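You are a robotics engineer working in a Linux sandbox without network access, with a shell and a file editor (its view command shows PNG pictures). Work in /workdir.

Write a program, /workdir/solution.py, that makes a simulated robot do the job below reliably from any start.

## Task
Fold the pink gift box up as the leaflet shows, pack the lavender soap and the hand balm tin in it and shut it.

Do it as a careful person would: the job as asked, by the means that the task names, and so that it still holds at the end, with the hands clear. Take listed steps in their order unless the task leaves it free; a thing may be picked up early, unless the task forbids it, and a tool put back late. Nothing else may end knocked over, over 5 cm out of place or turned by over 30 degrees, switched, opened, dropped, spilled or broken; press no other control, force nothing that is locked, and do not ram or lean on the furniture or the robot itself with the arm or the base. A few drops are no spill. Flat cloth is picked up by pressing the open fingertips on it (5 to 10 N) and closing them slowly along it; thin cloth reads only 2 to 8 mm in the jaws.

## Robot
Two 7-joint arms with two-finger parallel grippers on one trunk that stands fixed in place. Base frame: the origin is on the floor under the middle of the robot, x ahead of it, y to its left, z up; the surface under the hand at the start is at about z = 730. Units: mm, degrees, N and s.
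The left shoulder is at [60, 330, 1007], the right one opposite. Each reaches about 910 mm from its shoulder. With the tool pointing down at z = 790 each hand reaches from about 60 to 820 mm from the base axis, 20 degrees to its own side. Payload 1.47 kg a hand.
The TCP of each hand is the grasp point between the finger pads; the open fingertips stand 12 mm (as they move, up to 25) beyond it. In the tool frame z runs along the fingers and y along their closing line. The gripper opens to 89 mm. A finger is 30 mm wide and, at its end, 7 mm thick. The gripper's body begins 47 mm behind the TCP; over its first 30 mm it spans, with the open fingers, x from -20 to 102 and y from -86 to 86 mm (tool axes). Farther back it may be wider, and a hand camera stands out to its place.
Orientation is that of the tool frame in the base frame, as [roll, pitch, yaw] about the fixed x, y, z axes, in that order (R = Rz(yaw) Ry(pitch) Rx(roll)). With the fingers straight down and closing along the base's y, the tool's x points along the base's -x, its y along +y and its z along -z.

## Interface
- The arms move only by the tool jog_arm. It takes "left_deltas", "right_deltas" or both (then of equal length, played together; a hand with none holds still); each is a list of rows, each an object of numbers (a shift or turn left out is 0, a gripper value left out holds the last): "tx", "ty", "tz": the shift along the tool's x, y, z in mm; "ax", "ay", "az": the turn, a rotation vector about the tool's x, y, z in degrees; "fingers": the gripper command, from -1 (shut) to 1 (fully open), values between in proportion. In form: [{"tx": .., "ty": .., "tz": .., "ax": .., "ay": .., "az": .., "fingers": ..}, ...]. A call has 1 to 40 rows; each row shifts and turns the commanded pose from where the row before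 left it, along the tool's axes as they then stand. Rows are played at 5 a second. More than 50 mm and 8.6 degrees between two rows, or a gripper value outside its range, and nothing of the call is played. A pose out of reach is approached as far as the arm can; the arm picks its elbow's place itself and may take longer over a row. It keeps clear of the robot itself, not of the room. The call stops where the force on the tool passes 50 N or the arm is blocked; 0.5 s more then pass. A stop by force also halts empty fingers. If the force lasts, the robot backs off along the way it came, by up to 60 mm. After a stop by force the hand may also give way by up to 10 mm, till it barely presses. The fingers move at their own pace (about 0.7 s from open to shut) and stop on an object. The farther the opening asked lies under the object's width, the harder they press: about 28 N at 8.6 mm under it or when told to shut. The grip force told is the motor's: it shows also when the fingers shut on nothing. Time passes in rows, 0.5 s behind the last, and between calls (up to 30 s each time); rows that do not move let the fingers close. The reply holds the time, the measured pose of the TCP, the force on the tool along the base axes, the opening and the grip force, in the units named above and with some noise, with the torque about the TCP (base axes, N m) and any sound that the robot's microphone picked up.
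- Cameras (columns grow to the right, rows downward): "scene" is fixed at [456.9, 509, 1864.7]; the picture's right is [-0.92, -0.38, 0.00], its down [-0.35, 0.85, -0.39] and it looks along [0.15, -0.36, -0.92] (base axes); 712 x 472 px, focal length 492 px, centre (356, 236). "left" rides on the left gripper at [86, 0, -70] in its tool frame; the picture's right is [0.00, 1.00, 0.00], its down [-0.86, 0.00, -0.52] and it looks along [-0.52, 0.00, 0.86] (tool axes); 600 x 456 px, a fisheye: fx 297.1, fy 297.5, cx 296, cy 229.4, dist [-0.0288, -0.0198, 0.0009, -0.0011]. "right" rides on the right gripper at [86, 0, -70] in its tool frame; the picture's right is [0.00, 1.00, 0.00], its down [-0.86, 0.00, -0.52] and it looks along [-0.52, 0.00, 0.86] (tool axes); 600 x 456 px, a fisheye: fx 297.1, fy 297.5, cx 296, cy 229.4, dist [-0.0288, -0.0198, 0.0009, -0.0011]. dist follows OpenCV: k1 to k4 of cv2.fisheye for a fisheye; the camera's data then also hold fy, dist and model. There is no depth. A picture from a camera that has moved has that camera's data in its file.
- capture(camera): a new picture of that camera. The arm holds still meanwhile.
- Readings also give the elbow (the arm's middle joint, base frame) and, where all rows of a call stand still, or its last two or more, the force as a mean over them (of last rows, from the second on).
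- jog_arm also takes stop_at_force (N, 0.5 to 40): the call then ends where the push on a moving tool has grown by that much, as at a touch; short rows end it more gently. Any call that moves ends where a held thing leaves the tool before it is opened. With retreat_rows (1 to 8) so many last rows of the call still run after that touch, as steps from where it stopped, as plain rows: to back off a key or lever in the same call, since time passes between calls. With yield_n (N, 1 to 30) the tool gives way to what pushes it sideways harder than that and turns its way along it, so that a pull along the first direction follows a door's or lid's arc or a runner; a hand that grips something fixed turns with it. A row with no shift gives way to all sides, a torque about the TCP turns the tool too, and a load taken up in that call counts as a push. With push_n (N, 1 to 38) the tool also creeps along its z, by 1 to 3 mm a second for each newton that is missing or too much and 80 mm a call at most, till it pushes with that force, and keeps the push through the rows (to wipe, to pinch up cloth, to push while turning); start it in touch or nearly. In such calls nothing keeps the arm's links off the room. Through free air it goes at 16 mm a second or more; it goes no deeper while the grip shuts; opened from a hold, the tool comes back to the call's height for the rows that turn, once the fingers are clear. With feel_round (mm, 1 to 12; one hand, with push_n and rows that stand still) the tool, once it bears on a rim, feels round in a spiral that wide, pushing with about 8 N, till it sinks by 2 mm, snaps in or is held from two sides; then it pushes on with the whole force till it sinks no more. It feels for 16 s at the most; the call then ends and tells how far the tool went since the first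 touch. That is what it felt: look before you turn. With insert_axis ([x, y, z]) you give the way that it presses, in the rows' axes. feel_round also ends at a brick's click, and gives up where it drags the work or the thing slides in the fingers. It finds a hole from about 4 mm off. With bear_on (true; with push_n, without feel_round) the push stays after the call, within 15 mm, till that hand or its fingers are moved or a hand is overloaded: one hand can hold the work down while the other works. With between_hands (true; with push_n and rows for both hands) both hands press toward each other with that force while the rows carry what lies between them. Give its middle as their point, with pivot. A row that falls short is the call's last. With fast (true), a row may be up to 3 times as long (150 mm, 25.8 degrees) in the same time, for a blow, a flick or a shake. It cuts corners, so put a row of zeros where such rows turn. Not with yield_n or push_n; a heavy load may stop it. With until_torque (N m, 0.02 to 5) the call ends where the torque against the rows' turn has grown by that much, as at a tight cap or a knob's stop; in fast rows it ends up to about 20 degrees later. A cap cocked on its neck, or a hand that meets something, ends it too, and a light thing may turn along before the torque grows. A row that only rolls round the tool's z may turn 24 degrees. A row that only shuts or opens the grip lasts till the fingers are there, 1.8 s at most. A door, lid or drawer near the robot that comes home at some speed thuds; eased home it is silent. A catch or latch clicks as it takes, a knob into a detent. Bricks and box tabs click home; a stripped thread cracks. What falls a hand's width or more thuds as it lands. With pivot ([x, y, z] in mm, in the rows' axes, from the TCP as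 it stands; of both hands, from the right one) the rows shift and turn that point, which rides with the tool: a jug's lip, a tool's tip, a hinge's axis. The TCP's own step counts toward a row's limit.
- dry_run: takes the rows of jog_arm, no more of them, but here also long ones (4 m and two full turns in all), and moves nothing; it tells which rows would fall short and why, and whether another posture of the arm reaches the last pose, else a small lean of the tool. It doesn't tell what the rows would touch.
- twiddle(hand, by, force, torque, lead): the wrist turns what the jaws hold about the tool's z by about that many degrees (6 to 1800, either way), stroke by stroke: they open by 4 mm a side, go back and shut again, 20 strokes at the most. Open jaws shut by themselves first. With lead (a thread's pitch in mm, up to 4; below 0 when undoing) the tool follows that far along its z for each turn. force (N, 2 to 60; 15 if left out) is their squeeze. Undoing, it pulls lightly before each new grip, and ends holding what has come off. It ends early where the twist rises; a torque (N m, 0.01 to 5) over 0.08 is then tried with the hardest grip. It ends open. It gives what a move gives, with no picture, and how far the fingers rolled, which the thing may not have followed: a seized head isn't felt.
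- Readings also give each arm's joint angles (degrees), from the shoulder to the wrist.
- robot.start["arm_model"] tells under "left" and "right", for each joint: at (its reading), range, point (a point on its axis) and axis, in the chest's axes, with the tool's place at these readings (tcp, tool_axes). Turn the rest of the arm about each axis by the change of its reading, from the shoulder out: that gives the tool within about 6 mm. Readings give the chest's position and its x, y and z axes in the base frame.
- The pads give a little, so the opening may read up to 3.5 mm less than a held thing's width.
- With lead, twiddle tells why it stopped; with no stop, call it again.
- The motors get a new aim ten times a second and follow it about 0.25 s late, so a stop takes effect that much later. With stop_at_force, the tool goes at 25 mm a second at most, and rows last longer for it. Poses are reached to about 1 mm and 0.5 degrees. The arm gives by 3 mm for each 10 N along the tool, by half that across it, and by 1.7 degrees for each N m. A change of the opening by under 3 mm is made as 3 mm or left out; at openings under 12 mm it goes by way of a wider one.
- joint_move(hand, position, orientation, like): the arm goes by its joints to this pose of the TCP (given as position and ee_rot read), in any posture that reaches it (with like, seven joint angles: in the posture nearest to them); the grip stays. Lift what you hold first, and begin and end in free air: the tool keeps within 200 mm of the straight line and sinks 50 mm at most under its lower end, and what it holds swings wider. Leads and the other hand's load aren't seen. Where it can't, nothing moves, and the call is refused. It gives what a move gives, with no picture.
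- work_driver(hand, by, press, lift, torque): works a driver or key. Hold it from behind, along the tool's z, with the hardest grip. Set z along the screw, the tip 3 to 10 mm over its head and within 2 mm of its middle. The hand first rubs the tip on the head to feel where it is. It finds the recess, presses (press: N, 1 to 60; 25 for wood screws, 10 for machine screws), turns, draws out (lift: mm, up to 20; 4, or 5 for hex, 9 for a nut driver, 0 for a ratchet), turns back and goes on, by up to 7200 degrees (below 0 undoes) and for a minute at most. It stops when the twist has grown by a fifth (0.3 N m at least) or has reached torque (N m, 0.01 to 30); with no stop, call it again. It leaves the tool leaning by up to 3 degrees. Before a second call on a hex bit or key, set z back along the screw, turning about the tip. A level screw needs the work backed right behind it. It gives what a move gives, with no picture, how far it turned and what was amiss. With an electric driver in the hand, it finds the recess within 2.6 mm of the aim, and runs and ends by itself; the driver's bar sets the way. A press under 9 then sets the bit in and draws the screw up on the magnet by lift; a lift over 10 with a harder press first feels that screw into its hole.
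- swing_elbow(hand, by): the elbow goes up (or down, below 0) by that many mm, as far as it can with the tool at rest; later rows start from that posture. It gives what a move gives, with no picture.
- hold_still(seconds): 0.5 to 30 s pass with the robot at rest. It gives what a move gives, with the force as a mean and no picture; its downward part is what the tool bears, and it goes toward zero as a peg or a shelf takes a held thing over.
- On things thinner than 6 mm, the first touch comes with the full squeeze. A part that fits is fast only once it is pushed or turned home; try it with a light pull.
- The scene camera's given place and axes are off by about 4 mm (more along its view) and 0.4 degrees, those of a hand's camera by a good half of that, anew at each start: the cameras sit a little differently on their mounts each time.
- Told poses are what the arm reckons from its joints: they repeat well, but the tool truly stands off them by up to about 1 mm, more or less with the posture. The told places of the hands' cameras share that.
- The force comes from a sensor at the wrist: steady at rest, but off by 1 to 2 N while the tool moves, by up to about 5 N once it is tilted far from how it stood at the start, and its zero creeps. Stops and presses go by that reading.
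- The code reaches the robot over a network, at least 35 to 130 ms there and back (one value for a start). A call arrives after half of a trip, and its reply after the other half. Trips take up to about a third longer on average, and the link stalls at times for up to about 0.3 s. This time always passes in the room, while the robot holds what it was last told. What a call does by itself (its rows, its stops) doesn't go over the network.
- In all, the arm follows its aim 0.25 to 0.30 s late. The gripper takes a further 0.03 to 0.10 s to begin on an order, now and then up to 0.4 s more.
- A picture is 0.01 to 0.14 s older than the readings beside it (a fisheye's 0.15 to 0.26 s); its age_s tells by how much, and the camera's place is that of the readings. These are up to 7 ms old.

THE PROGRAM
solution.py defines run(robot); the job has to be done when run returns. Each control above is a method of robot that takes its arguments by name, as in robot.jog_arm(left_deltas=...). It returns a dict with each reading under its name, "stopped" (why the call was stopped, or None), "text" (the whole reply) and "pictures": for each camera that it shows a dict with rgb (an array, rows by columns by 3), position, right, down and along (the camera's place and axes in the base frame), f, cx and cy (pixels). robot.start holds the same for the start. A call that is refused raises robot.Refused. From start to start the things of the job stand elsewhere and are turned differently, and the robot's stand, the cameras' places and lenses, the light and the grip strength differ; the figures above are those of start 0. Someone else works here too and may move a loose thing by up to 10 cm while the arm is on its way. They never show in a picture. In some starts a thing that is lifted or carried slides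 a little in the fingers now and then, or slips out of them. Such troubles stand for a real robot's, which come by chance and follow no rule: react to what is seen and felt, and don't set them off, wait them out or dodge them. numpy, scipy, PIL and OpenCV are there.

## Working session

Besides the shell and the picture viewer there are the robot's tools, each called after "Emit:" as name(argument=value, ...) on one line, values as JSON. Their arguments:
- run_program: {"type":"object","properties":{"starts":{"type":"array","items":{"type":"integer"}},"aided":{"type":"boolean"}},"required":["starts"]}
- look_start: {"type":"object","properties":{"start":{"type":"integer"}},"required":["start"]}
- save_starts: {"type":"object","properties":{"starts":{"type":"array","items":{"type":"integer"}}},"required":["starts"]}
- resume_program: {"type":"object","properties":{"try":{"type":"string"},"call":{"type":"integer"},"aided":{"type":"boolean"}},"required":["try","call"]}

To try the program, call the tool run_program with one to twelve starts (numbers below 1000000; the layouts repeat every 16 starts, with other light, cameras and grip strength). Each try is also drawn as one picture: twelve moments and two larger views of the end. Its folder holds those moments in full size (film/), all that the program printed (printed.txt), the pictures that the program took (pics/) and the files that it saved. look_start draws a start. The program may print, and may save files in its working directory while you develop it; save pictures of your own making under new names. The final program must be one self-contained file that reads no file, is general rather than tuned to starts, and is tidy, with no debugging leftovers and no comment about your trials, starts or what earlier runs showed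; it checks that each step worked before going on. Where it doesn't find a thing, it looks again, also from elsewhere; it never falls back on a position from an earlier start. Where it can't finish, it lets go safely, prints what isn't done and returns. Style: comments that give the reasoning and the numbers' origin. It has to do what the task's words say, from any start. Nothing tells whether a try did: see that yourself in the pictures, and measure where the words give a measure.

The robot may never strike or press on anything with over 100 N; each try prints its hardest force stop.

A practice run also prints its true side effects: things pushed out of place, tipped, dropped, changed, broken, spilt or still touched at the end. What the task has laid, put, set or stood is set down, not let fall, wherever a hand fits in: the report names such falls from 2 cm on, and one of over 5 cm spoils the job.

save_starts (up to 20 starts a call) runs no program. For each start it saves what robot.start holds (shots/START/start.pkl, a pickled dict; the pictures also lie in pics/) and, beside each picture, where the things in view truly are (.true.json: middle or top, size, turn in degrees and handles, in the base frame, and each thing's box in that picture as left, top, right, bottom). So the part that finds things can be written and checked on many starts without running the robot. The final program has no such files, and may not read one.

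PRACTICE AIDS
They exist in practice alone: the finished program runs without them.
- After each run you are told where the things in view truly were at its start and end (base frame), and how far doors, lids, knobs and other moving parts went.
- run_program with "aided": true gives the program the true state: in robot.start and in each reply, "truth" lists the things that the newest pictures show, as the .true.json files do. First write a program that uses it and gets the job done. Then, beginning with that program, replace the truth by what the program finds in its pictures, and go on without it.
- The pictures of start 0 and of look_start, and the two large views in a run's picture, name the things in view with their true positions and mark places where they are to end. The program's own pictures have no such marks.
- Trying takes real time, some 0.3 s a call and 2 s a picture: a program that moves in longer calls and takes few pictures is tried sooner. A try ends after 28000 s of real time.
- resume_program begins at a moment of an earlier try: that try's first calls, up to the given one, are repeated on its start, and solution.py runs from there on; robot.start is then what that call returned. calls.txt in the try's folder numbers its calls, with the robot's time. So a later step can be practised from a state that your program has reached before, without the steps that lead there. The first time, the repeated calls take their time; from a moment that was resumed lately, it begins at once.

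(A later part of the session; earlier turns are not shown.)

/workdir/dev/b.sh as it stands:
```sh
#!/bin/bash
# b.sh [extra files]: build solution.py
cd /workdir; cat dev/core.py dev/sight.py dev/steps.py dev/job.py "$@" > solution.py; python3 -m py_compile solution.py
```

Emit:
run_program(starts=[30,31,34,39,46,47,32,33], aided=true)

```text
start 30: the program ran to its end; ended at 702 s after 421 calls; force stops 0; side effects: none; picture: runs/056_start30/film.png
truly, at the start (base frame, mm): pink gift box middle [552.0, 116.0, 731.0], turned -132.0 degrees; lavender soap middle [566.0, 408.0, 739.0], turned 57.0 degrees; pink gift box inside top [555.0, 113.0, 732.0], turned -132.0 degrees; hand balm tin middle [547.0, -243.0, 739.0], turned -75.0 degrees; pink gift box right inner wall middle [429.0, -20.0, 731.0], turned to -0.0 degrees (shut 90.0, open 0.0); pink gift box right wall top middle [451.0, 4.0, 731.0], turned to -0.0 degrees (shut 90.0, open 0.0); pink gift box right back ear middle [540.0, -16.0, 731.0], turned to 0.0 degrees (shut 90.0, open 0.0); pink gift box right outer wall middle [473.0, 29.0, 731.0], turned to -0.0 degrees (shut 90.0, open 0.0); pink gift box right lid wing middle [605.0, -69.0, 731.0], turned to 0.0 degrees (shut 90.0, open 0.0); pink gift box right front ear middle [421.0, 91.0, 731.0], turned to -0.0 degrees (shut 90.0, open 0.0); pink gift box front wall middle [491.0, 171.0, 731.0], turned to 0.0 degrees (shut 90.0, open 0.0); pink gift box back wall middle [613.0, 61.0, 731.0], turned to -0.0 degrees (shut 90.0, open 0.0); pink gift box left front ear middle [563.0, 248.0, 731.0], turned to -0.0 degrees (shut 90.0, open 0.0); pink gift box lid middle [672.0, 7.0, 731.0], turned to -0.0 degrees (shut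 90.0, open 0.0); pink gift box left outer wall middle [630.0, 203.0, 731.0], turned to -0.0 degrees (shut 90.0, open 0.0); pink gift box tuck flap middle [730.0, -46.0, 731.0], turned to -0.0 degrees (shut 90.0, open 0.0)
truly, at the end (base frame, mm): pink gift box right wall top middle [520.0, 79.0, 793.0], turned to 87.9 degrees (shut 90.0, open 0.0); pink gift box left wall top middle [521.0, -89.0, 793.0], turned to 88.0 degrees (shut 90.0, open 0.0); pink gift box right outer wall middle [520.0, 81.0, 762.0], turned to 89.6 degrees (shut 90.0, open 0.0); pink gift box right lid wing middle [520.0, 73.0, 768.0], turned to 89.1 degrees (shut 90.0, open 0.0); pink gift box right inner wall middle [520.0, 76.0, 763.0], turned to 91.4 degrees (shut 90.0, open 0.0); pink gift box left outer wall middle [521.0, -91.0, 762.0], turned to 89.6 degrees (shut 90.0, open 0.0); pink gift box left inner wall middle [521.0, -86.0, 763.0], turned to 91.3 degrees (shut 90.0, open 0.0); pink gift box lid middle [521.0, -5.0, 791.0], turned to 91.1 degrees (shut 90.0, open 0.0); pink gift box back wall middle [470.0, -5.0, 762.0], turned to 91.2 degrees (shut 90.0, open 0.0); pink gift box front wall middle [572.0, -4.0, 762.0], turned to 89.2 degrees (shut 90.0, open 0.0); gift box leaflet middle [914.0, 112.0, 863.0], turned -98.0 degrees
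truly, parts that move: pink gift box right inner wall turns from 90 (shut) to 0 (open) degrees: -0 at the start, -0 to 104.7 on the way, 91.4 at the end; pink gift box right wall top turns from 90 (shut) to 0 (open) degrees: -0 at the start, -0.3 to 100.2 on the way, 87.9 at the end; pink gift box right back ear turns from 90 (shut) to 0 (open) degrees: 0 at the start, -17.4 to 156 on the way, 89.5 at the end; pink gift box right outer wall turns from 90 (shut) to 0 (open) degrees: -0 at the start, -0 to 90.4 on the way, 89.6 at the end; pink gift box right lid wing turns from 90 (shut) to 0 (open) degrees: 0 at the start, 0 to 157.4 on the way, 89.1 at the end; pink gift box right front ear turns from 90 (shut) to 0 (open) degrees: -0 at the start, -25.4 to 149.1 on the way, 89.4 at the end; pink gift box front wall turns from 90 (shut) to 0 (open) degrees: 0 at the start, 0 to 148.5 on the way, 89.2 at the end; pink gift box back wall turns from 90 (shut) to 0 (open) degrees: -0 at the start, -0 to 148.4 on the way, 91.2 at the end
The box is folded, packed and shut.
peaks {'drag': 13, 'press': 14, 'fold_front': 14, 'overfold': 14, 'fold_back': 14, 'roll_side': 10} end front=90 fe-=90 fe+=89 back=91 be-=89 be+=89 o-=90 i+=92 t+=87 o+=89 i-=91 t-=88 tuck=88 w-=89 lid=91 w+=91

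start 31: the program ran to its end; ended at 730 s after 442 calls; force stops 0; side effects: none; picture: runs/056_start31/film.png
truly, at the start (base frame, mm): pink gift box middle [472.0, 24.0, 731.0], turned -84.0 degrees; lavender soap middle [514.0, 354.0, 739.0], turned -150.0 degrees; pink gift box inside top [476.0, 24.0, 732.0], turned -84.0 degrees; hand balm tin middle [589.0, -244.0, 739.0], turned -83.0 degrees; pink gift box left inner wall middle [453.0, 205.0, 731.0], turned to -0.0 degrees (shut 90.0, open 0.0); pink gift box right inner wall middle [491.0, -158.0, 731.0], turned to -0.0 degrees (shut 90.0, open 0.0); pink gift box right wall top middle [488.0, -126.0, 731.0], turned to -0.0 degrees (shut 90.0, open 0.0); pink gift box left wall top middle [456.0, 173.0, 731.0], turned to -0.0 degrees (shut 90.0, open 0.0); pink gift box right front ear middle [403.0, -90.0, 731.0], turned to -0.0 degrees (shut 90.0, open 0.0); pink gift box right outer wall middle [484.0, -93.0, 731.0], turned to -0.0 degrees (shut 90.0, open 0.0); pink gift box left outer wall middle [460.0, 140.0, 731.0], turned to -0.0 degrees (shut 90.0, open 0.0); pink gift box left back ear middle [541.0, 137.0, 731.0], turned to 0.0 degrees (shut 90.0, open 0.0); pink gift box left front ear middle [381.0, 120.0, 731.0], turned to -0.0 degrees (shut 90.0, open 0.0); pink gift box right back ear middle [563.0, -73.0, 731.0], turned to 0.0 degrees (shut 90.0, open 0.0); pink gift box front wall middle [391.0, 15.0, 731.0], turned to 0.0 degrees (shut 90.0, open 0.0); pink gift box left lid wing middle [624.0, 141.0, 731.0], turned to 0.0 degrees (shut 90.0, open 0.0)
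truly, at the end (base frame, mm): pink gift box right wall top middle [532.0, 84.0, 793.0], turned to 88.2 degrees (shut 90.0, open 0.0); pink gift box left wall top middle [531.0, -84.0, 793.0], turned to 87.9 degrees (shut 90.0, open 0.0); pink gift box right outer wall middle [532.0, 86.0, 762.0], turned to 89.6 degrees (shut 90.0, open 0.0); pink gift box right lid wing middle [532.0, 78.0, 768.0], turned to 89.1 degrees (shut 90.0, open 0.0); pink gift box right inner wall middle [532.0, 81.0, 763.0], turned to 91.1 degrees (shut 90.0, open 0.0); pink gift box left outer wall middle [531.0, -86.0, 762.0], turned to 89.6 degrees (shut 90.0, open 0.0); pink gift box left inner wall middle [531.0, -81.0, 763.0], turned to 91.5 degrees (shut 90.0, open 0.0); pink gift box lid middle [532.0, 0.0, 791.0], turned to 91.1 degrees (shut 90.0, open 0.0); pink gift box back wall middle [481.0, 0.0, 762.0], turned to 91.2 degrees (shut 90.0, open 0.0); pink gift box front wall middle [583.0, 0.0, 762.0], turned to 89.2 degrees (shut 90.0, open 0.0); gift box leaflet middle [894.0, 78.0, 863.0], turned -92.0 degrees
truly, parts that move: pink gift box left inner wall turns from 90 (shut) to 0 (open) degrees: -0 at the start, -0 to 107.5 on the way, 91.5 at the end; pink gift box right inner wall turns from 90 (shut) to 0 (open) degrees: -0 at the start, -0 to 95 on the way, 91.1 at the end; pink gift box right wall top turns from 90 (shut) to 0 (open) degrees: -0 at the start, -0.3 to 102.3 on the way, 88.2 at the end; pink gift box left wall top turns from 90 (shut) to 0 (open) degrees: -0 at the start, -0.1 to 103.5 on the way, 87.9 at the end; pink gift box right front ear turns from 90 (shut) to 0 (open) degrees: -0 at the start, -14.3 to 149.5 on the way, 89.4 at the end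; pink gift box right outer wall turns from 90 (shut) to 0 (open) degrees: -0 at the start, -0.7 to 90.4 on the way, 89.6 at the end; pink gift box left outer wall turns from 90 (shut) to 0 (open) degrees: -0 at the start, -0 to 90.4 on the way, 89.6 at the end; pink gift box left back ear turns from 90 (shut) to 0 (open) degrees: 0 at the start, -18.7 to 154.3 on the way, 89.5 at the end
  MOVED lavender soap [ 471.  450.  740. -180.    0.]->[ 551.  468.  739. -175.    0.] call 310 ['pick:965', 'fetch'] tcp dist 123->24
While packing the lavender soap, the lavender soap is not in the jaws.
The box is folded, packed and shut.
peaks {'drag': 10, 'press': 16, 'fold_front': 16, 'overfold': 14, 'fold_back': 14} end front=90 fe-=90 fe+=90 back=91 be-=90 be+=90 o-=90 i+=92 t+=88 o+=90 i-=93 t-=88 tuck=88 lid=91 w-=89 w+=89

start 34: the program ran to its end; ended at 892 s after 530 calls; force stops 0; side effects: none; picture: runs/056_start34/film.png
truly, at the start (base frame, mm): pink gift box middle [557.0, -32.0, 731.0], turned -37.0 degrees; lavender soap middle [524.0, 265.0, 739.0], turned 82.0 degrees; pink gift box inside top [560.0, -28.0, 732.0], turned -37.0 degrees; hand balm tin middle [531.0, -282.0, 739.0], turned -87.0 degrees; pink gift box left lid wing middle [576.0, 160.0, 731.0], turned to 0.0 degrees (shut 90.0, open 0.0); pink gift box lid middle [656.0, 98.0, 731.0], turned to -0.0 degrees (shut 90.0, open 0.0); pink gift box tuck flap middle [703.0, 160.0, 731.0], turned to -0.0 degrees (shut 90.0, open 0.0); pink gift box left back ear middle [522.0, 96.0, 731.0], turned to 0.0 degrees (shut 90.0, open 0.0); pink gift box back wall middle [607.0, 34.0, 731.0], turned to -0.0 degrees (shut 90.0, open 0.0); pink gift box right lid wing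 middle [736.0, 38.0, 731.0], turned to 0.0 degrees (shut 90.0, open 0.0); pink gift box left outer wall middle [464.0, 39.0, 731.0], turned to -0.0 degrees (shut 90.0, open 0.0); pink gift box left wall top middle [438.0, 59.0, 731.0], turned to -0.0 degrees (shut 90.0, open 0.0); pink gift box right back ear middle [690.0, -31.0, 731.0], turned to 0.0 degrees (shut 90.0, open 0.0); pink gift box left inner wall middle [412.0, 79.0, 731.0], turned to -0.0 degrees (shut 90.0, open 0.0); gift box leaflet middle [893.0, 68.0, 863.0], turned -79.0 degrees; pink gift box front wall middle [508.0, -97.0, 731.0], turned to 0.0 degrees (shut 90.0, open 0.0)
truly, at the end (base frame, mm): pink gift box right wall top middle [527.0, 82.0, 793.0], turned to 87.9 degrees (shut 90.0, open 0.0); pink gift box left wall top middle [526.0, -85.0, 793.0], turned to 87.9 degrees (shut 90.0, open 0.0); pink gift box right outer wall middle [527.0, 85.0, 762.0], turned to 89.6 degrees (shut 90.0, open 0.0); pink gift box right inner wall middle [527.0, 79.0, 763.0], turned to 91.4 degrees (shut 90.0, open 0.0); pink gift box left outer wall middle [526.0, -88.0, 762.0], turned to 89.6 degrees (shut 90.0, open 0.0); pink gift box left lid wing middle [526.0, -79.0, 768.0], turned to 89.1 degrees (shut 90.0, open 0.0); pink gift box left inner wall middle [526.0, -82.0, 763.0], turned to 91.4 degrees (shut 90.0, open 0.0); pink gift box lid middle [527.0, -1.0, 791.0], turned to 91.1 degrees (shut 90.0, open 0.0); pink gift box back wall middle [476.0, -1.0, 762.0], turned to 91.2 degrees (shut 90.0, open 0.0); pink gift box front wall middle [578.0, -2.0, 762.0], turned to 89.2 degrees (shut 90.0, open 0.0); gift box leaflet middle [893.0, 68.0, 863.0], turned -79.0 degrees
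truly, parts that move: pink gift box left lid wing turns from 90 (shut) to 0 (open) degrees: 0 at the start, -0.8 to 156.2 on the way, 89.1 at the end; pink gift box lid turns from 90 (shut) to 0 (open) degrees: -0 at the start, -2 to 91.1 on the way, 91.1 at the end; pink gift box tuck flap turns from 90 (shut) to 0 (open) degrees: -0 at the start, -0 to 117.3 on the way, 88.5 at the end; pink gift box left back ear turns from 90 (shut) to 0 (open) degrees: 0 at the start, -20.8 to 155.7 on the way, 89.5 at the end; pink gift box back wall turns from 90 (shut) to 0 (open) degrees: -0 at the start, -0.1 to 149.6 on the way, 91.2 at the end; pink gift box right lid wing turns from 90 (shut) to 0 (open) degrees: 0 at the start, -1.4 to 158 on the way, 89.5 at the end; pink gift box left outer wall turns from 90 (shut) to 0 (open) degrees: -0 at the start, -0 to 90.4 on the way, 89.6 at the end; pink gift box left wall top turns from 90 (shut) to 0 (open) degrees: -0 at the start, -0.1 to 100.7 on the way, 87.9 at the end
While moving the lavender soap aside, the lavender soap slipped from the left hand.
While packing the lavender soap, the lavender soap slipped from the left hand.
While packing the lavender soap, the lavender soap slipped from the left hand.
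  MOVED lavender soap [ 524. -104.  741.    0.    0.]->[522.  27. 742.   0.   0.] call 423 ['carry:697', 'hold'] tcp dist 94->89
The box is folded, packed and shut.
peaks {'drag': 13, 'press': 14, 'fold_front': 15, 'overfold': 14, 'fold_back': 14, 'fold_ear': 14} end front=89 fe-=90 fe+=90 back=91 be-=90 be+=90 o-=90 i+=92 t+=88 o+=90 i-=91 t-=88 tuck=88 w-=90 lid=91 w+=89

start 39: the program ran to its end; ended at 778 s after 462 calls; force stops 0; side effects: none; picture: runs/056_start39/film.png
truly, at the start (base frame, mm): pink gift box middle [602.0, 35.0, 731.0], turned -158.0 degrees; lavender soap middle [562.0, 350.0, 739.0], turned -35.0 degrees; pink gift box inside top [604.0, 31.0, 732.0], turned -158.0 degrees; hand balm tin middle [596.0, -255.0, 739.0], turned -100.0 degrees; pink gift box right inner wall middle [433.0, -33.0, 731.0], turned to -0.0 degrees (shut 90.0, open 0.0); pink gift box right lid wing middle [570.0, -154.0, 731.0], turned to 0.0 degrees (shut 90.0, open 0.0); pink gift box right back ear middle [534.0, -79.0, 731.0], turned to 0.0 degrees (shut 90.0, open 0.0); pink gift box right wall top middle [463.0, -21.0, 731.0], turned to -0.0 degrees (shut 90.0, open 0.0); pink gift box front wall middle [572.0, 111.0, 731.0], turned to 0.0 degrees (shut 90.0, open 0.0); pink gift box right front ear middle [474.0, 70.0, 731.0], turned to -0.0 degrees (shut 90.0, open 0.0); pink gift box right outer wall middle [494.0, -9.0, 731.0], turned to -0.0 degrees (shut 90.0, open 0.0); pink gift box left front ear middle [671.0, 149.0, 731.0], turned to -0.0 degrees (shut 90.0, open 0.0); pink gift box lid middle [663.0, -116.0, 731.0], turned to -0.0 degrees (shut 90.0, open 0.0); pink gift box back wall middle [633.0, -41.0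, 731.0], turned to -0.0 degrees (shut 90.0, open 0.0); pink gift box tuck flap middle [692.0, -188.0, 731.0], turned to -0.0 degrees (shut 90.0, open 0.0); pink gift box left outer wall middle [711.0, 79.0, 731.0], turned to -0.0 degrees (shut 90.0, open 0.0)
truly, at the end (base frame, mm): pink gift box right wall top middle [525.0, 84.0, 793.0], turned to 88.0 degrees (shut 90.0, open 0.0); pink gift box left wall top middle [527.0, -84.0, 793.0], turned to 88.3 degrees (shut 90.0, open 0.0); pink gift box right outer wall middle [525.0, 86.0, 762.0], turned to 89.6 degrees (shut 90.0, open 0.0); pink gift box left outer wall middle [527.0, -86.0, 762.0], turned to 89.6 degrees (shut 90.0, open 0.0); pink gift box right inner wall middle [526.0, 81.0, 763.0], turned to 91.3 degrees (shut 90.0, open 0.0); pink gift box left lid wing middle [527.0, -77.0, 768.0], turned to 90.7 degrees (shut 90.0, open 0.0); pink gift box left inner wall middle [527.0, -81.0, 763.0], turned to 91.0 degrees (shut 90.0, open 0.0); pink gift box lid middle [527.0, 0.0, 791.0], turned to 91.1 degrees (shut 90.0, open 0.0); pink gift box back wall middle [476.0, -1.0, 762.0], turned to 91.2 degrees (shut 90.0, open 0.0); pink gift box front wall middle [578.0, 0.0, 762.0], turned to 89.2 degrees (shut 90.0, open 0.0); gift box leaflet middle [928.0, 127.0, 863.0], turned -83.0 degrees
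truly, parts that move: pink gift box right inner wall turns from 90 (shut) to 0 (open) degrees: -0 at the start, -0 to 96.5 on the way, 91.3 at the end; pink gift box right lid wing turns from 90 (shut) to 0 (open) degrees: 0 at the start, 0 to 156.4 on the way, 89.1 at the end; pink gift box right back ear turns from 90 (shut) to 0 (open) degrees: 0 at the start, -22.4 to 153.2 on the way, 89.5 at the end; pink gift box right wall top turns from 90 (shut) to 0 (open) degrees: -0 at the start, -0.3 to 100.6 on the way, 88 at the end; pink gift box front wall turns from 90 (shut) to 0 (open) degrees: 0 at the start, 0 to 147.6 on the way, 89.2 at the end; pink gift box right front ear turns from 90 (shut) to 0 (open) degrees: -0 at the start, -22.9 to 147.9 on the way, 89.4 at the end; pink gift box right outer wall turns from 90 (shut) to 0 (open) degrees: -0 at the start, -0.6 to 90.4 on the way, 89.6 at the end; pink gift box left front ear turns from 90 (shut) to 0 (open) degrees: -0 at the start, -22.9 to 150.4 on the way, 89.4 at the end
  MOVED hand balm tin [ 596. -255.  739. -100.    0.]->[ 525. -223.  739.  -98.    0.] call 35 ['pick:965', 'fetch'] tcp dist 124->25
While moving the hand balm tin aside, the hand balm tin is not in the jaws.
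The box is folded, packed and shut.
peaks {'drag': 12, 'press': 15, 'fold_front': 14, 'overfold': 13, 'fold_back': 14} end front=90 fe-=90 fe+=90 back=91 be-=90 be+=90 o-=90 i+=91 t+=88 o+=90 i-=92 t-=88 tuck=88 lid=91 w-=90 w+=91

start 46: the program ran to its end; ended at 706 s after 423 calls; force stops 0; side effects: none; picture: runs/056_start46/film.png
truly, at the start (base frame, mm): pink gift box middle [552.0, 116.0, 731.0], turned -132.0 degrees; lavender soap middle [566.0, 408.0, 739.0], turned 57.0 degrees; pink gift box inside top [555.0, 113.0, 732.0], turned -132.0 degrees; hand balm tin middle [547.0, -243.0, 739.0], turned -75.0 degrees; pink gift box front wall middle [491.0, 171.0, 731.0], turned to 0.0 degrees (shut 90.0, open 0.0); pink gift box left front ear middle [563.0, 248.0, 731.0], turned to -0.0 degrees (shut 90.0, open 0.0); pink gift box right front ear middle [421.0, 91.0, 731.0], turned to -0.0 degrees (shut 90.0, open 0.0); pink gift box right back ear middle [540.0, -16.0, 731.0], turned to 0.0 degrees (shut 90.0, open 0.0); pink gift box right inner wall middle [429.0, -20.0, 731.0], turned to -0.0 degrees (shut 90.0, open 0.0); pink gift box right wall top middle [451.0, 4.0, 731.0], turned to -0.0 degrees (shut 90.0, open 0.0); pink gift box left outer wall middle [630.0, 203.0, 731.0], turned to -0.0 degrees (shut 90.0, open 0.0); pink gift box right outer wall middle [473.0, 29.0, 731.0], turned to -0.0 degrees (shut 90.0, open 0.0); pink gift box left wall top middle [653.0, 227.0, 731.0], turned to -0.0 degrees (shut 90.0, open 0.0); pink gift box right lid wing middle [605.0, -69.0, 731.0], turned to 0.0 degrees (shut 90.0, open 0.0); pink gift box left inner wall middle [674.0, 251.0, 731.0], turned to -0.0 degrees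 (shut 90.0, open 0.0); pink gift box back wall middle [613.0, 61.0, 731.0], turned to -0.0 degrees (shut 90.0, open 0.0)
truly, at the end (base frame, mm): pink gift box right wall top middle [520.0, 83.0, 793.0], turned to 88.0 degrees (shut 90.0, open 0.0); pink gift box left wall top middle [521.0, -84.0, 793.0], turned to 88.0 degrees (shut 90.0, open 0.0); pink gift box right outer wall middle [520.0, 85.0, 762.0], turned to 89.6 degrees (shut 90.0, open 0.0); pink gift box left outer wall middle [521.0, -87.0, 762.0], turned to 89.6 degrees (shut 90.0, open 0.0); pink gift box right lid wing middle [520.0, 77.0, 768.0], turned to 89.3 degrees (shut 90.0, open 0.0); pink gift box right inner wall middle [520.0, 80.0, 763.0], turned to 91.3 degrees (shut 90.0, open 0.0); pink gift box left inner wall middle [521.0, -81.0, 763.0], turned to 91.3 degrees (shut 90.0, open 0.0); pink gift box lid middle [521.0, -1.0, 791.0], turned to 91.1 degrees (shut 90.0, open 0.0); pink gift box back wall middle [470.0, -1.0, 762.0], turned to 91.2 degrees (shut 90.0, open 0.0); pink gift box front wall middle [572.0, 0.0, 762.0], turned to 89.2 degrees (shut 90.0, open 0.0); gift box leaflet middle [914.0, 112.0, 863.0], turned -98.0 degrees
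truly, parts that move: pink gift box front wall turns from 90 (shut) to 0 (open) degrees: 0 at the start, 0 to 147.8 on the way, 89.2 at the end; pink gift box left front ear turns from 90 (shut) to 0 (open) degrees: -0 at the start, -23.5 to 151.2 on the way, 89.4 at the end; pink gift box right front ear turns from 90 (shut) to 0 (open) degrees: -0 at the start, -23.5 to 150.6 on the way, 89.5 at the end; pink gift box right back ear turns from 90 (shut) to 0 (open) degrees: 0 at the start, -17 to 152.9 on the way, 89.5 at the end; pink gift box right inner wall turns from 90 (shut) to 0 (open) degrees: -0 at the start, -0 to 105.7 on the way, 91.3 at the end; pink gift box right wall top turns from 90 (shut) to 0 (open) degrees: -0 at the start, -0.3 to 99.9 on the way, 88 at the end; pink gift box left outer wall turns from 90 (shut) to 0 (open) degrees: -0 at the start, -0 to 90.4 on the way, 89.6 at the end; pink gift box right outer wall turns from 90 (shut) to 0 (open) degrees: -0 at the start, -0.5 to 90.4 on the way, 89.6 at the end
The box is folded, packed and shut.
peaks {'drag': 12, 'press': 16, 'fold_front': 17, 'overfold': 17, 'fold_back': 15} end front=89 fe-=90 fe+=90 back=91 be-=90 be+=90 o-=90 i+=92 t+=87 o+=90 i-=93 t-=87 tuck=88 w-=91 lid=91 w+=89

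start 47: the program ran to its end; ended at 822 s after 498 calls; force stops 0; side effects: none; picture: runs/056_start47/film.png
truly, at the start (base frame, mm): pink gift box middle [472.0, 24.0, 731.0], turned -84.0 degrees; lavender soap middle [514.0, 354.0, 739.0], turned -150.0 degrees; pink gift box inside top [476.0, 24.0, 732.0], turned -84.0 degrees; hand balm tin middle [589.0, -244.0, 739.0], turned -83.0 degrees; pink gift box left inner wall middle [453.0, 205.0, 731.0], turned to -0.0 degrees (shut 90.0, open 0.0); pink gift box left wall top middle [456.0, 173.0, 731.0], turned to -0.0 degrees (shut 90.0, open 0.0); pink gift box left outer wall middle [460.0, 140.0, 731.0], turned to -0.0 degrees (shut 90.0, open 0.0); pink gift box right inner wall middle [491.0, -158.0, 731.0], turned to -0.0 degrees (shut 90.0, open 0.0); pink gift box right wall top middle [488.0, -126.0, 731.0], turned to -0.0 degrees (shut 90.0, open 0.0); pink gift box right front ear middle [403.0, -90.0, 731.0], turned to -0.0 degrees (shut 90.0, open 0.0); pink gift box left back ear middle [541.0, 137.0, 731.0], turned to 0.0 degrees (shut 90.0, open 0.0); pink gift box right outer wall middle [484.0, -93.0, 731.0], turned to -0.0 degrees (shut 90.0, open 0.0); pink gift box left front ear middle [381.0, 120.0, 731.0], turned to -0.0 degrees (shut 90.0, open 0.0); pink gift box left lid wing middle [624.0, 141.0, 731.0], turned to 0.0 degrees (shut 90.0, open 0.0); pink gift box right back ear middle [563.0, -73.0, 731.0], turned to 0.0 degrees (shut 90.0, open 0.0); pink gift box front wall middle [391.0, 15.0, 731.0], turned to 0.0 degrees (shut 90.0, open 0.0)
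truly, at the end (base frame, mm): pink gift box right wall top middle [523.0, 84.0, 793.0], turned to 88.0 degrees (shut 90.0, open 0.0); pink gift box left wall top middle [523.0, -84.0, 793.0], turned to 88.2 degrees (shut 90.0, open 0.0); pink gift box right outer wall middle [523.0, 86.0, 762.0], turned to 89.6 degrees (shut 90.0, open 0.0); pink gift box left outer wall middle [523.0, -86.0, 762.0], turned to 89.6 degrees (shut 90.0, open 0.0); pink gift box right inner wall middle [523.0, 81.0, 763.0], turned to 91.4 degrees (shut 90.0, open 0.0); pink gift box left inner wall middle [523.0, -81.0, 763.0], turned to 91.2 degrees (shut 90.0, open 0.0); pink gift box lid middle [523.0, 0.0, 791.0], turned to 91.2 degrees (shut 90.0, open 0.0); pink gift box back wall middle [473.0, 0.0, 762.0], turned to 91.2 degrees (shut 90.0, open 0.0); pink gift box front wall middle [574.0, 0.0, 762.0], turned to 89.2 degrees (shut 90.0, open 0.0); gift box leaflet middle [894.0, 78.0, 863.0], turned -92.0 degrees
truly, parts that move: pink gift box left inner wall turns from 90 (shut) to 0 (open) degrees: -0 at the start, -0 to 95.4 on the way, 91.2 at the end; pink gift box left wall top turns from 90 (shut) to 0 (open) degrees: -0 at the start, -0.1 to 101.9 on the way, 88.2 at the end; pink gift box left outer wall turns from 90 (shut) to 0 (open) degrees: -0 at the start, -0 to 90.4 on the way, 89.6 at the end; pink gift box right inner wall turns from 90 (shut) to 0 (open) degrees: -0 at the start, -0 to 96.7 on the way, 91.4 at the end; pink gift box right wall top turns from 90 (shut) to 0 (open) degrees: -0 at the start, -0.3 to 99 on the way, 88 at the end; pink gift box right front ear turns from 90 (shut) to 0 (open) degrees: -0 at the start, -22.6 to 148.1 on the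 way, 89.4 at the end; pink gift box left back ear turns from 90 (shut) to 0 (open) degrees: 0 at the start, -19.4 to 155.7 on the way, 89.5 at the end; pink gift box right outer wall turns from 90 (shut) to 0 (open) degrees: -0 at the start, -0 to 90.4 on the way, 89.6 at the end
While packing the lavender soap, the lavender soap slipped from the left hand.
While packing the lavender soap, the lavender soap slipped from the left hand.
  MOVED lavender soap [ 522.   -6.  741. -179.    0.]->[525.  29. 742. 180.   0.] call 391 ['carry:697', 'hold'] tcp dist 94->74
The box is folded, packed and shut.
peaks {'drag': 11, 'press': 15, 'fold_front': 13, 'overfold': 13, 'fold_back': 14} end front=90 fe-=89 fe+=90 back=91 be-=89 be+=90 o-=89 i+=91 t+=88 o+=90 i-=91 t-=88 tuck=88 w-=88 w+=89 lid=91

start 32: the program ran to its end; ended at 743 s after 424 calls; force stops 0; side effects: none; picture: runs/056_start32/film.png
truly, at the start (base frame, mm): pink gift box middle [594.0, 81.0, 731.0], turned -114.0 degrees; lavender soap middle [651.0, 395.0, 739.0], turned -95.0 degrees; pink gift box inside top [597.0, 79.0, 732.0], turned -114.0 degrees; hand balm tin middle [649.0, -275.0, 739.0], turned -105.0 degrees; pink gift box right inner wall middle [519.0, -86.0, 731.0], turned to -0.0 degrees (shut 90.0, open 0.0); pink gift box right wall top middle [532.0, -56.0, 731.0], turned to -0.0 degrees (shut 90.0, open 0.0); pink gift box right outer wall middle [546.0, -26.0, 731.0], turned to -0.0 degrees (shut 90.0, open 0.0); pink gift box right front ear middle [477.0, 17.0, 731.0], turned to -0.0 degrees (shut 90.0, open 0.0); pink gift box right back ear middle [623.0, -49.0, 731.0], turned to 0.0 degrees (shut 90.0, open 0.0); pink gift box right lid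 wing middle [701.0, -78.0, 731.0], turned to 0.0 degrees (shut 90.0, open 0.0); pink gift box front wall middle [519.0, 114.0, 731.0], turned to 0.0 degrees (shut 90.0, open 0.0); pink gift box back wall middle [668.0, 47.0, 731.0], turned to -0.0 degrees (shut 90.0, open 0.0); pink gift box lid middle [742.0, 14.0, 731.0], turned to -0.0 degrees (shut 90.0, open 0.0); pink gift box left front ear middle [564.0, 210.0, 731.0], turned to -0.0 degrees (shut 90.0, open 0.0); pink gift box tuck flap middle [813.0, -18.0, 731.0], turned to -0.0 degrees (shut 90.0, open 0.0); pink gift box left outer wall middle [642.0, 188.0, 731.0], turned to -0.0 degrees (shut 90.0, open 0.0)
truly, at the end (base frame, mm): pink gift box right wall top middle [556.0, 81.0, 793.0], turned to 88.3 degrees (shut 90.0, open 0.0); pink gift box left wall top middle [557.0, -87.0, 793.0], turned to 88.1 degrees (shut 90.0, open 0.0); pink gift box right outer wall middle [556.0, 83.0, 762.0], turned to 89.6 degrees (shut 90.0, open 0.0); pink gift box left outer wall middle [557.0, -89.0, 762.0], turned to 89.6 degrees (shut 90.0, open 0.0); pink gift box right inner wall middle [556.0, 78.0, 763.0], turned to 91.0 degrees (shut 90.0, open 0.0); pink gift box left inner wall middle [557.0, -84.0, 763.0], turned to 91.2 degrees (shut 90.0, open 0.0); pink gift box lid middle [557.0, -3.0, 791.0], turned to 91.2 degrees (shut 90.0, open 0.0); pink gift box back wall middle [506.0, -4.0, 762.0], turned to 91.2 degrees (shut 90.0, open 0.0); pink gift box front wall middle [608.0, -3.0, 762.0], turned to 89.2 degrees (shut 90.0, open 0.0)
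truly, parts that move: pink gift box right inner wall turns from 90 (shut) to 0 (open) degrees: -0 at the start, -0 to 94.5 on the way, 91 at the end; pink gift box right wall top turns from 90 (shut) to 0 (open) degrees: -0 at the start, -0.3 to 101.5 on the way, 88.3 at the end; pink gift box right outer wall turns from 90 (shut) to 0 (open) degrees: -0 at the start, -0 to 90.4 on the way, 89.6 at the end; pink gift box right front ear turns from 90 (shut) to 0 (open) degrees: -0 at the start, -27.7 to 151.4 on the way, 89.4 at the end; pink gift box right back ear turns from 90 (shut) to 0 (open) degrees: 0 at the start, -20.6 to 154.6 on the way, 89.5 at the end; pink gift box right lid wing turns from 90 (shut) to 0 (open) degrees: 0 at the start, -0.1 to 156.9 on the way, 89.3 at the end; pink gift box front wall turns from 90 (shut) to 0 (open) degrees: 0 at the start, 0 to 149.5 on the way, 89.2 at the end; pink gift box back wall turns from 90 (shut) to 0 (open) degrees: -0 at the start, -0 to 149.5 on the way, 91.2 at the end
The box is folded, packed and shut.
peaks {'drag': 10, 'press': 15, 'fold_front': 13, 'overfold': 14, 'fold_back': 14} end front=90 fe-=90 fe+=90 back=91 be-=90 be+=90 o-=90 i+=91 t+=88 o+=90 i-=92 t-=88 tuck=88 lid=91 w-=89 w+=88

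start 33: the program ran to its end; ended at 793 s after 462 calls; force stops 0; side effects: none; picture: runs/056_start33/film.png
truly, at the start (base frame, mm): pink gift box middle [563.0, 119.0, 731.0], turned -47.0 degrees; lavender soap middle [601.0, 386.0, 739.0], turned 116.0 degrees; pink gift box inside top [566.0, 121.0, 732.0], turned -47.0 degrees; hand balm tin middle [569.0, -231.0, 739.0], turned -98.0 degrees; pink gift box left lid wing middle [615.0, 303.0, 731.0], turned to 0.0 degrees (shut 90.0, open 0.0); pink gift box left back ear middle [550.0, 251.0, 731.0], turned to 0.0 degrees (shut 90.0, open 0.0); pink gift box left wall top middle [461.0, 229.0, 731.0], turned to -0.0 degrees (shut 90.0, open 0.0); pink gift box left inner wall middle [439.0, 253.0, 731.0], turned to -0.0 degrees (shut 90.0, open 0.0); pink gift box lid middle [683.0, 229.0, 731.0], turned to -0.0 degrees (shut 90.0, open 0.0); pink gift box left outer wall middle [484.0, 205.0, 731.0], turned to -0.0 degrees (shut 90.0, open 0.0); pink gift box back wall middle [623.0, 174.0, 731.0], turned to -0.0 degrees (shut 90.0, open 0.0); pink gift box right front ear middle [575.0, -14.0, 731.0], turned to -0.0 degrees (shut 90.0, open 0.0); pink gift box tuck flap middle [740.0, 281.0, 731.0], turned to -0.0 degrees (shut 90.0, open 0.0); pink gift box front wall middle [503.0, 63.0, 731.0], turned to 0.0 degrees (shut 90.0, open 0.0); pink gift box left front ear middle [432.0, 142.0, 731.0], turned to -0.0 degrees (shut 90.0, open 0.0); pink gift box right outer wall middle [642.0, 33.0, 731.0], turned to -0.0 degrees (shut 90.0, open 0.0)
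truly, at the end (base frame, mm): pink gift box right wall top middle [526.0, 82.0, 793.0], turned to 88.2 degrees (shut 90.0, open 0.0); pink gift box left wall top middle [526.0, -85.0, 793.0], turned to 88.1 degrees (shut 90.0, open 0.0); pink gift box right outer wall middle [526.0, 85.0, 762.0], turned to 89.6 degrees (shut 90.0, open 0.0); pink gift box right lid wing middle [526.0, 77.0, 768.0], turned to 89.1 degrees (shut 90.0, open 0.0); pink gift box left outer wall middle [526.0, -87.0, 762.0], turned to 89.6 degrees (shut 90.0, open 0.0); pink gift box right inner wall middle [526.0, 80.0, 763.0], turned to 91.1 degrees (shut 90.0, open 0.0); pink gift box left inner wall middle [526.0, -82.0, 763.0], turned to 91.2 degrees (shut 90.0, open 0.0); pink gift box lid middle [526.0, -1.0, 791.0], turned to 91.1 degrees (shut 90.0, open 0.0); pink gift box back wall middle [476.0, -1.0, 762.0], turned to 91.2 degrees (shut 90.0, open 0.0); pink gift box front wall middle [578.0, -1.0, 762.0], turned to 89.2 degrees (shut 90.0, open 0.0); gift box leaflet middle [928.0, 121.0, 863.0], turned -99.0 degrees
truly, parts that move: pink gift box left lid wing turns from 90 (shut) to 0 (open) degrees: 0 at the start, -1.4 to 159.9 on the way, 91 at the end; pink gift box left back ear turns from 90 (shut) to 0 (open) degrees: 0 at the start, -20.2 to 153.6 on the way, 89.5 at the end; pink gift box left wall top turns from 90 (shut) to 0 (open) degrees: -0 at the start, -0.1 to 101.2 on the way, 88.1 at the end; pink gift box left inner wall turns from 90 (shut) to 0 (open) degrees: -0 at the start, -0 to 107 on the way, 91.2 at the end; pink gift box lid turns from 90 (shut) to 0 (open) degrees: -0 at the start, -1.2 to 91.1 on the way, 91.1 at the end; pink gift box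 left outer wall turns from 90 (shut) to 0 (open) degrees: -0 at the start, -0 to 90.4 on the way, 89.6 at the end; pink gift box back wall turns from 90 (shut) to 0 (open) degrees: -0 at the start, -0 to 149.4 on the way, 91.2 at the end; pink gift box right front ear turns from 90 (shut) to 0 (open) degrees: -0 at the start, -22.5 to 153.1 on the way, 89.4 at the end
While moving the lavender soap aside, the lavender soap slipped from the left hand.
The box is folded, packed and shut.
peaks {'drag': 12, 'press': 15, 'fold_front': 14, 'overfold': 14, 'fold_back': 14} end front=89 fe-=90 fe+=90 back=91 be-=89 be+=90 o-=90 i+=92 t+=88 o+=90 i-=91 t-=88 tuck=88 lid=91 w-=90 w+=91
```

```bash
cd /workdir; cp solution.py dev/good056.py; python3 dev/stats.py 056; for s in 34 47; do echo == $s; grep -n -B1 -A3 "held thing left" runs/056_start$s/spy.txt | grep -v "fold_ear\|roll_side\|fold_wing" | cut -c1-230 | head -40; done
```

```text
056_start30 [6.3, 6.3] [516, 21, 0] [520, -36, 0]
056_start31 [15.6, 6.5, 15.6, 6.5] [526, 28, 0] [527, -29, 0]
056_start32 [6.5, 6.5] [557, 23, 0] [557, -31, 0]
056_start33 [16.3, 6.5, 14.9, 6.5] [526, 25, 0] [524, -30, 0]
056_start34 [6.5, 6.5] [524, -105, 0] [525, -32, 0]
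056_start39 [16.0, 6.4, 16.0, 6.4] [525, 28, 0] [526, -26, 0]
056_start46 [6.4, 6.4] [517, 30, 0] [518, -30, 0]
056_start47 [15.1, 6.5, 14.4, 6.5] [521, -5, 0] [519, -27, 0]
front 8 est 86 88 true 86 89
back 8 est 88 89 true 87 89
fe- 9 est 84 90 true 83 86
be- 9 est 56 88 true 56 88
fe+ 8 est 80 88 true 84 86
be+ 8 est 84 88 true 85 88
o+ 8 est 88 91 true 89 90
o- 8 est 86 88 true 89 90
tuck 16 est 59 63 true 60 63
w- 8 est 90 92 true 88 90
w+ 8 est 90 92 true 87 91
lid 8 est 87 90 true 91 91
survey 8 mean [-0.21 -0.24  0.03  0.95] sd [0.94 0.63 0.08 0.  ] max [1.9 1.  0.1] q [0.95 0.95 0.95 0.95]
look 240 mean [ 0.21 -0.17  0.05  0.91] sd [1.18 0.68 0.28 0.06] max [3.1 2.7 1. ] q [0.69 0.76 0.76 0.77]
confirm 111 mean [ 0.27 -0.37  0.03  0.85] sd [1.18 0.75 0.25 0.06] max [3.1 2.9 0.8] q [0.65 0.67 0.71 0.71]
== 34
24-20 41.3 pick:967 fetch l[524 268 763] F[0 0 0] o45.9    lave[523 265 740  84   0]
25:21 44.3 park:985 achieve l[475 444 775] F[-1  0  0] o40.9 stopped in row 12 (left hand): the held thing left the tool; the comma   lave[475 414 739  22   0]
26-22 45.3 back_off:1119 achieve l[475 444 775] F[0 0 0] o50.8   
27-23 47.1 back_off:1120 achieve l[488 444 845] F[0 0 0] o50.8   
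28-24 48.7 rise:600 back_off l[ 487  444 1009] F[ 0  0 -1] o50.8   
--
373-337 570.7 pick:967 fetch l[474 453 763] F[ 0 -1  0] o45.9   
374:338 574.5 pack:1011 bring l[536  60 838] F[ 0 -1  0] o41.2 stopped in row 16 (left hand): the held thing left the tool; the comma   lave[543 113 739   1   0]
375-339 575.4 back_off:1119 achieve l[536  60 838] F[ 0 -1  0] o51.1   
376-340 577.2 back_off:1120 achieve l[549  60 907] F[ 0 -1  0] o51.1   
377-341 578.6 rise:600 back_off l[ 548   60 1009] F[ 0 -1 -1] o51.1   
--
410-369 620.3 pick:967 fetch l[545 115 763] F[ 0 -1  0] o45.9   
411:370 622.1 pack:1011 bring l[543  24 840] F[ 0 -1  0] o40.3 stopped in row 7 (left hand): the held thing left the tool; the comman   lave[546  70 739   1   0]
412-371 622.9 back_off:1119 achieve l[543  24 839] F[ 0 -1  0] o49.9   
413-372 624.5 back_off:1120 achieve l[554  24 909] F[ 0 -1  0] o49.9   
414-373 626.1 rise:600 back_off l[ 544   30 1011] F[ 0 -1  0] o49.9   
== 47
349-316 527.4 pick:967 fetch l[472 451 764] F[0 0 0] o46.1    lave[471 453 740 180   0]
350:317 530.8 pack:1011 bring l[535 136 839] F[0 0 1] o40.3 stopped in row 13 (left hand): the held thing left the tool; the comma   lave[ 535  168  739 -180    0]
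351-318 531.8 back_off:1119 achieve l[535 136 839] F[0 0 0] o50.4   
352-319 533.4 back_off:1120 achieve l[547 136 908] F[0 0 0] o50.4   
353-320 534.9 rise:600 back_off l[ 547  136 1009] F[0 0 0] o50.4   
--
388-350 575.7 pick:967 fetch l[534 167 763] F[0 0 1] o46.1    lave[535 169 740 180   0]
389:351 577.3 pack:1011 bring l[541 131 832] F[0 0 0] o40.7 stopped in row 5 (left hand): the held thing left the tool; the comman   lave[537 146 739 179   0]
390-352 578.3 back_off:1119 achieve l[541 131 832] F[0 0 0] o50.8   
391-353 579.9 back_off:1120 achieve l[554 131 901] F[0 0 1] o50.8   
392-354 581.4 rise:600 back_off l[ 553  131 1009] F[0 0 0] o50.8   
```

View /workdir/runs/056_start34/film.png

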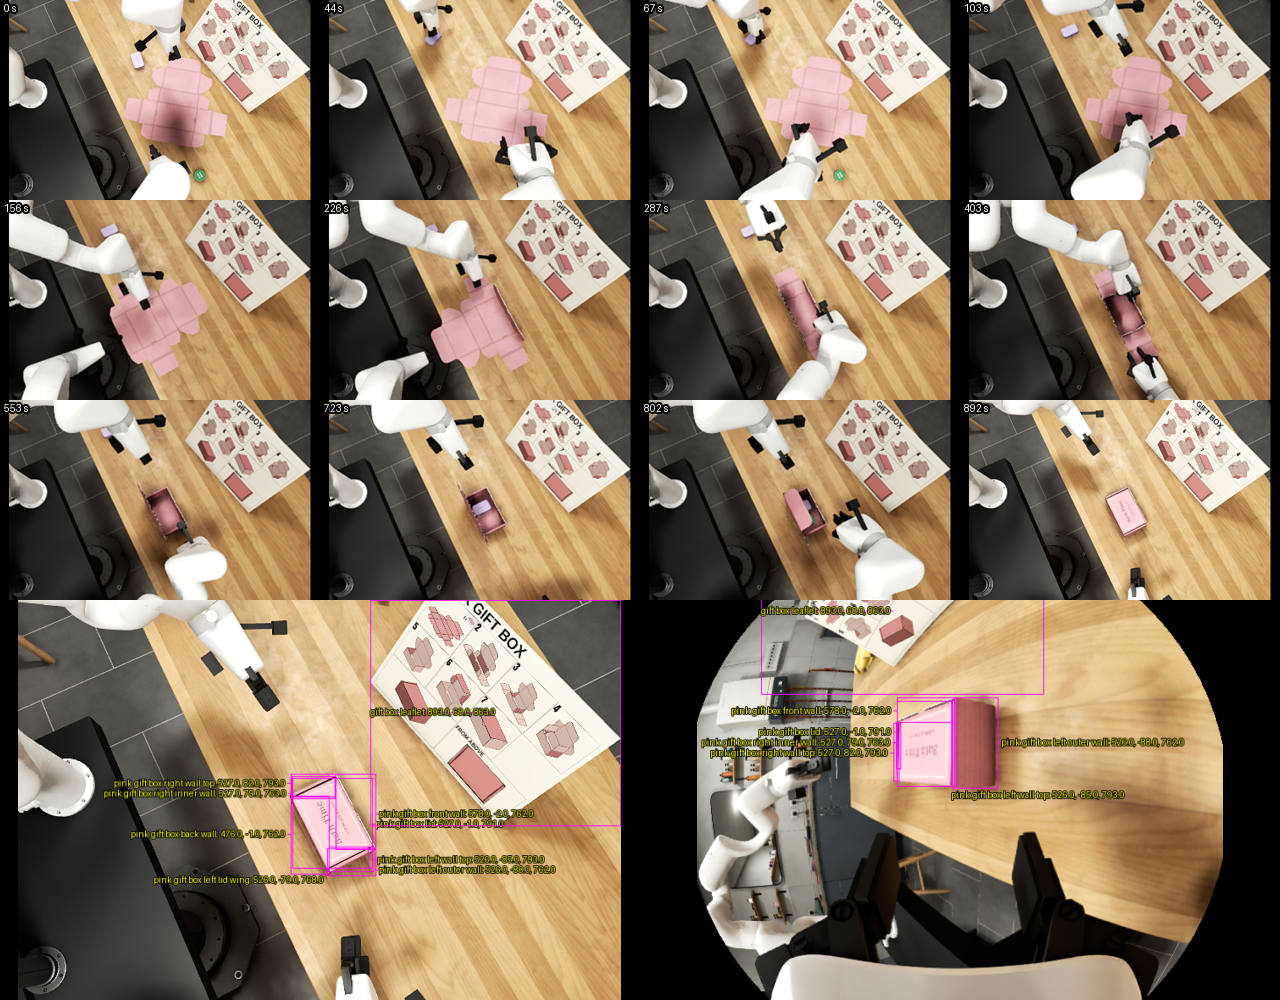

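```bash
cd /workdir; python3 - <<'E'
from PIL import Image
import glob
f=sorted(glob.glob('/workdir/runs/056_start34/film/*'))
print(f[:3]); im=Image.open(f[0]); print(im.size)
w,h=im.size
im.crop((int(.58*w),0,w,int(.58*h))).resize((1100,1000),Image.LANCZOS).rotate(38,Image.BICUBIC).save('/workdir/dev/a.png')
E
dev/b.sh; grep -n -i "start\b\|trial\|debug\|truth\|open(" solution.py | grep -v "start\[\|start,\|start)\|start =" | head -20; wc solution.py
```

```text
['/workdir/runs/056_start34/film/00_0s.png', '/workdir/runs/056_start34/film/01_44s.png', '/workdir/runs/056_start34/film/02_67s.png']
(640, 400)
77:    """The direction `start`, swung by so many degrees toward one at right angles to it."""
78:    return cos(degrees) * start + sin(degrees) * toward
186:    """Rows of jog_arm, as many for each hand, from its pose in `start` to that in `goal`."""
190:    rows = {h: [] for h in start}
191:    for h in start:
205:        self.robot, self.reply = robot, robot.start
728:    """The left hand pins the blank at `spot` while the right one comes to 50 mm over its `start` pose."""
 1378  9056 65040 solution.py
```

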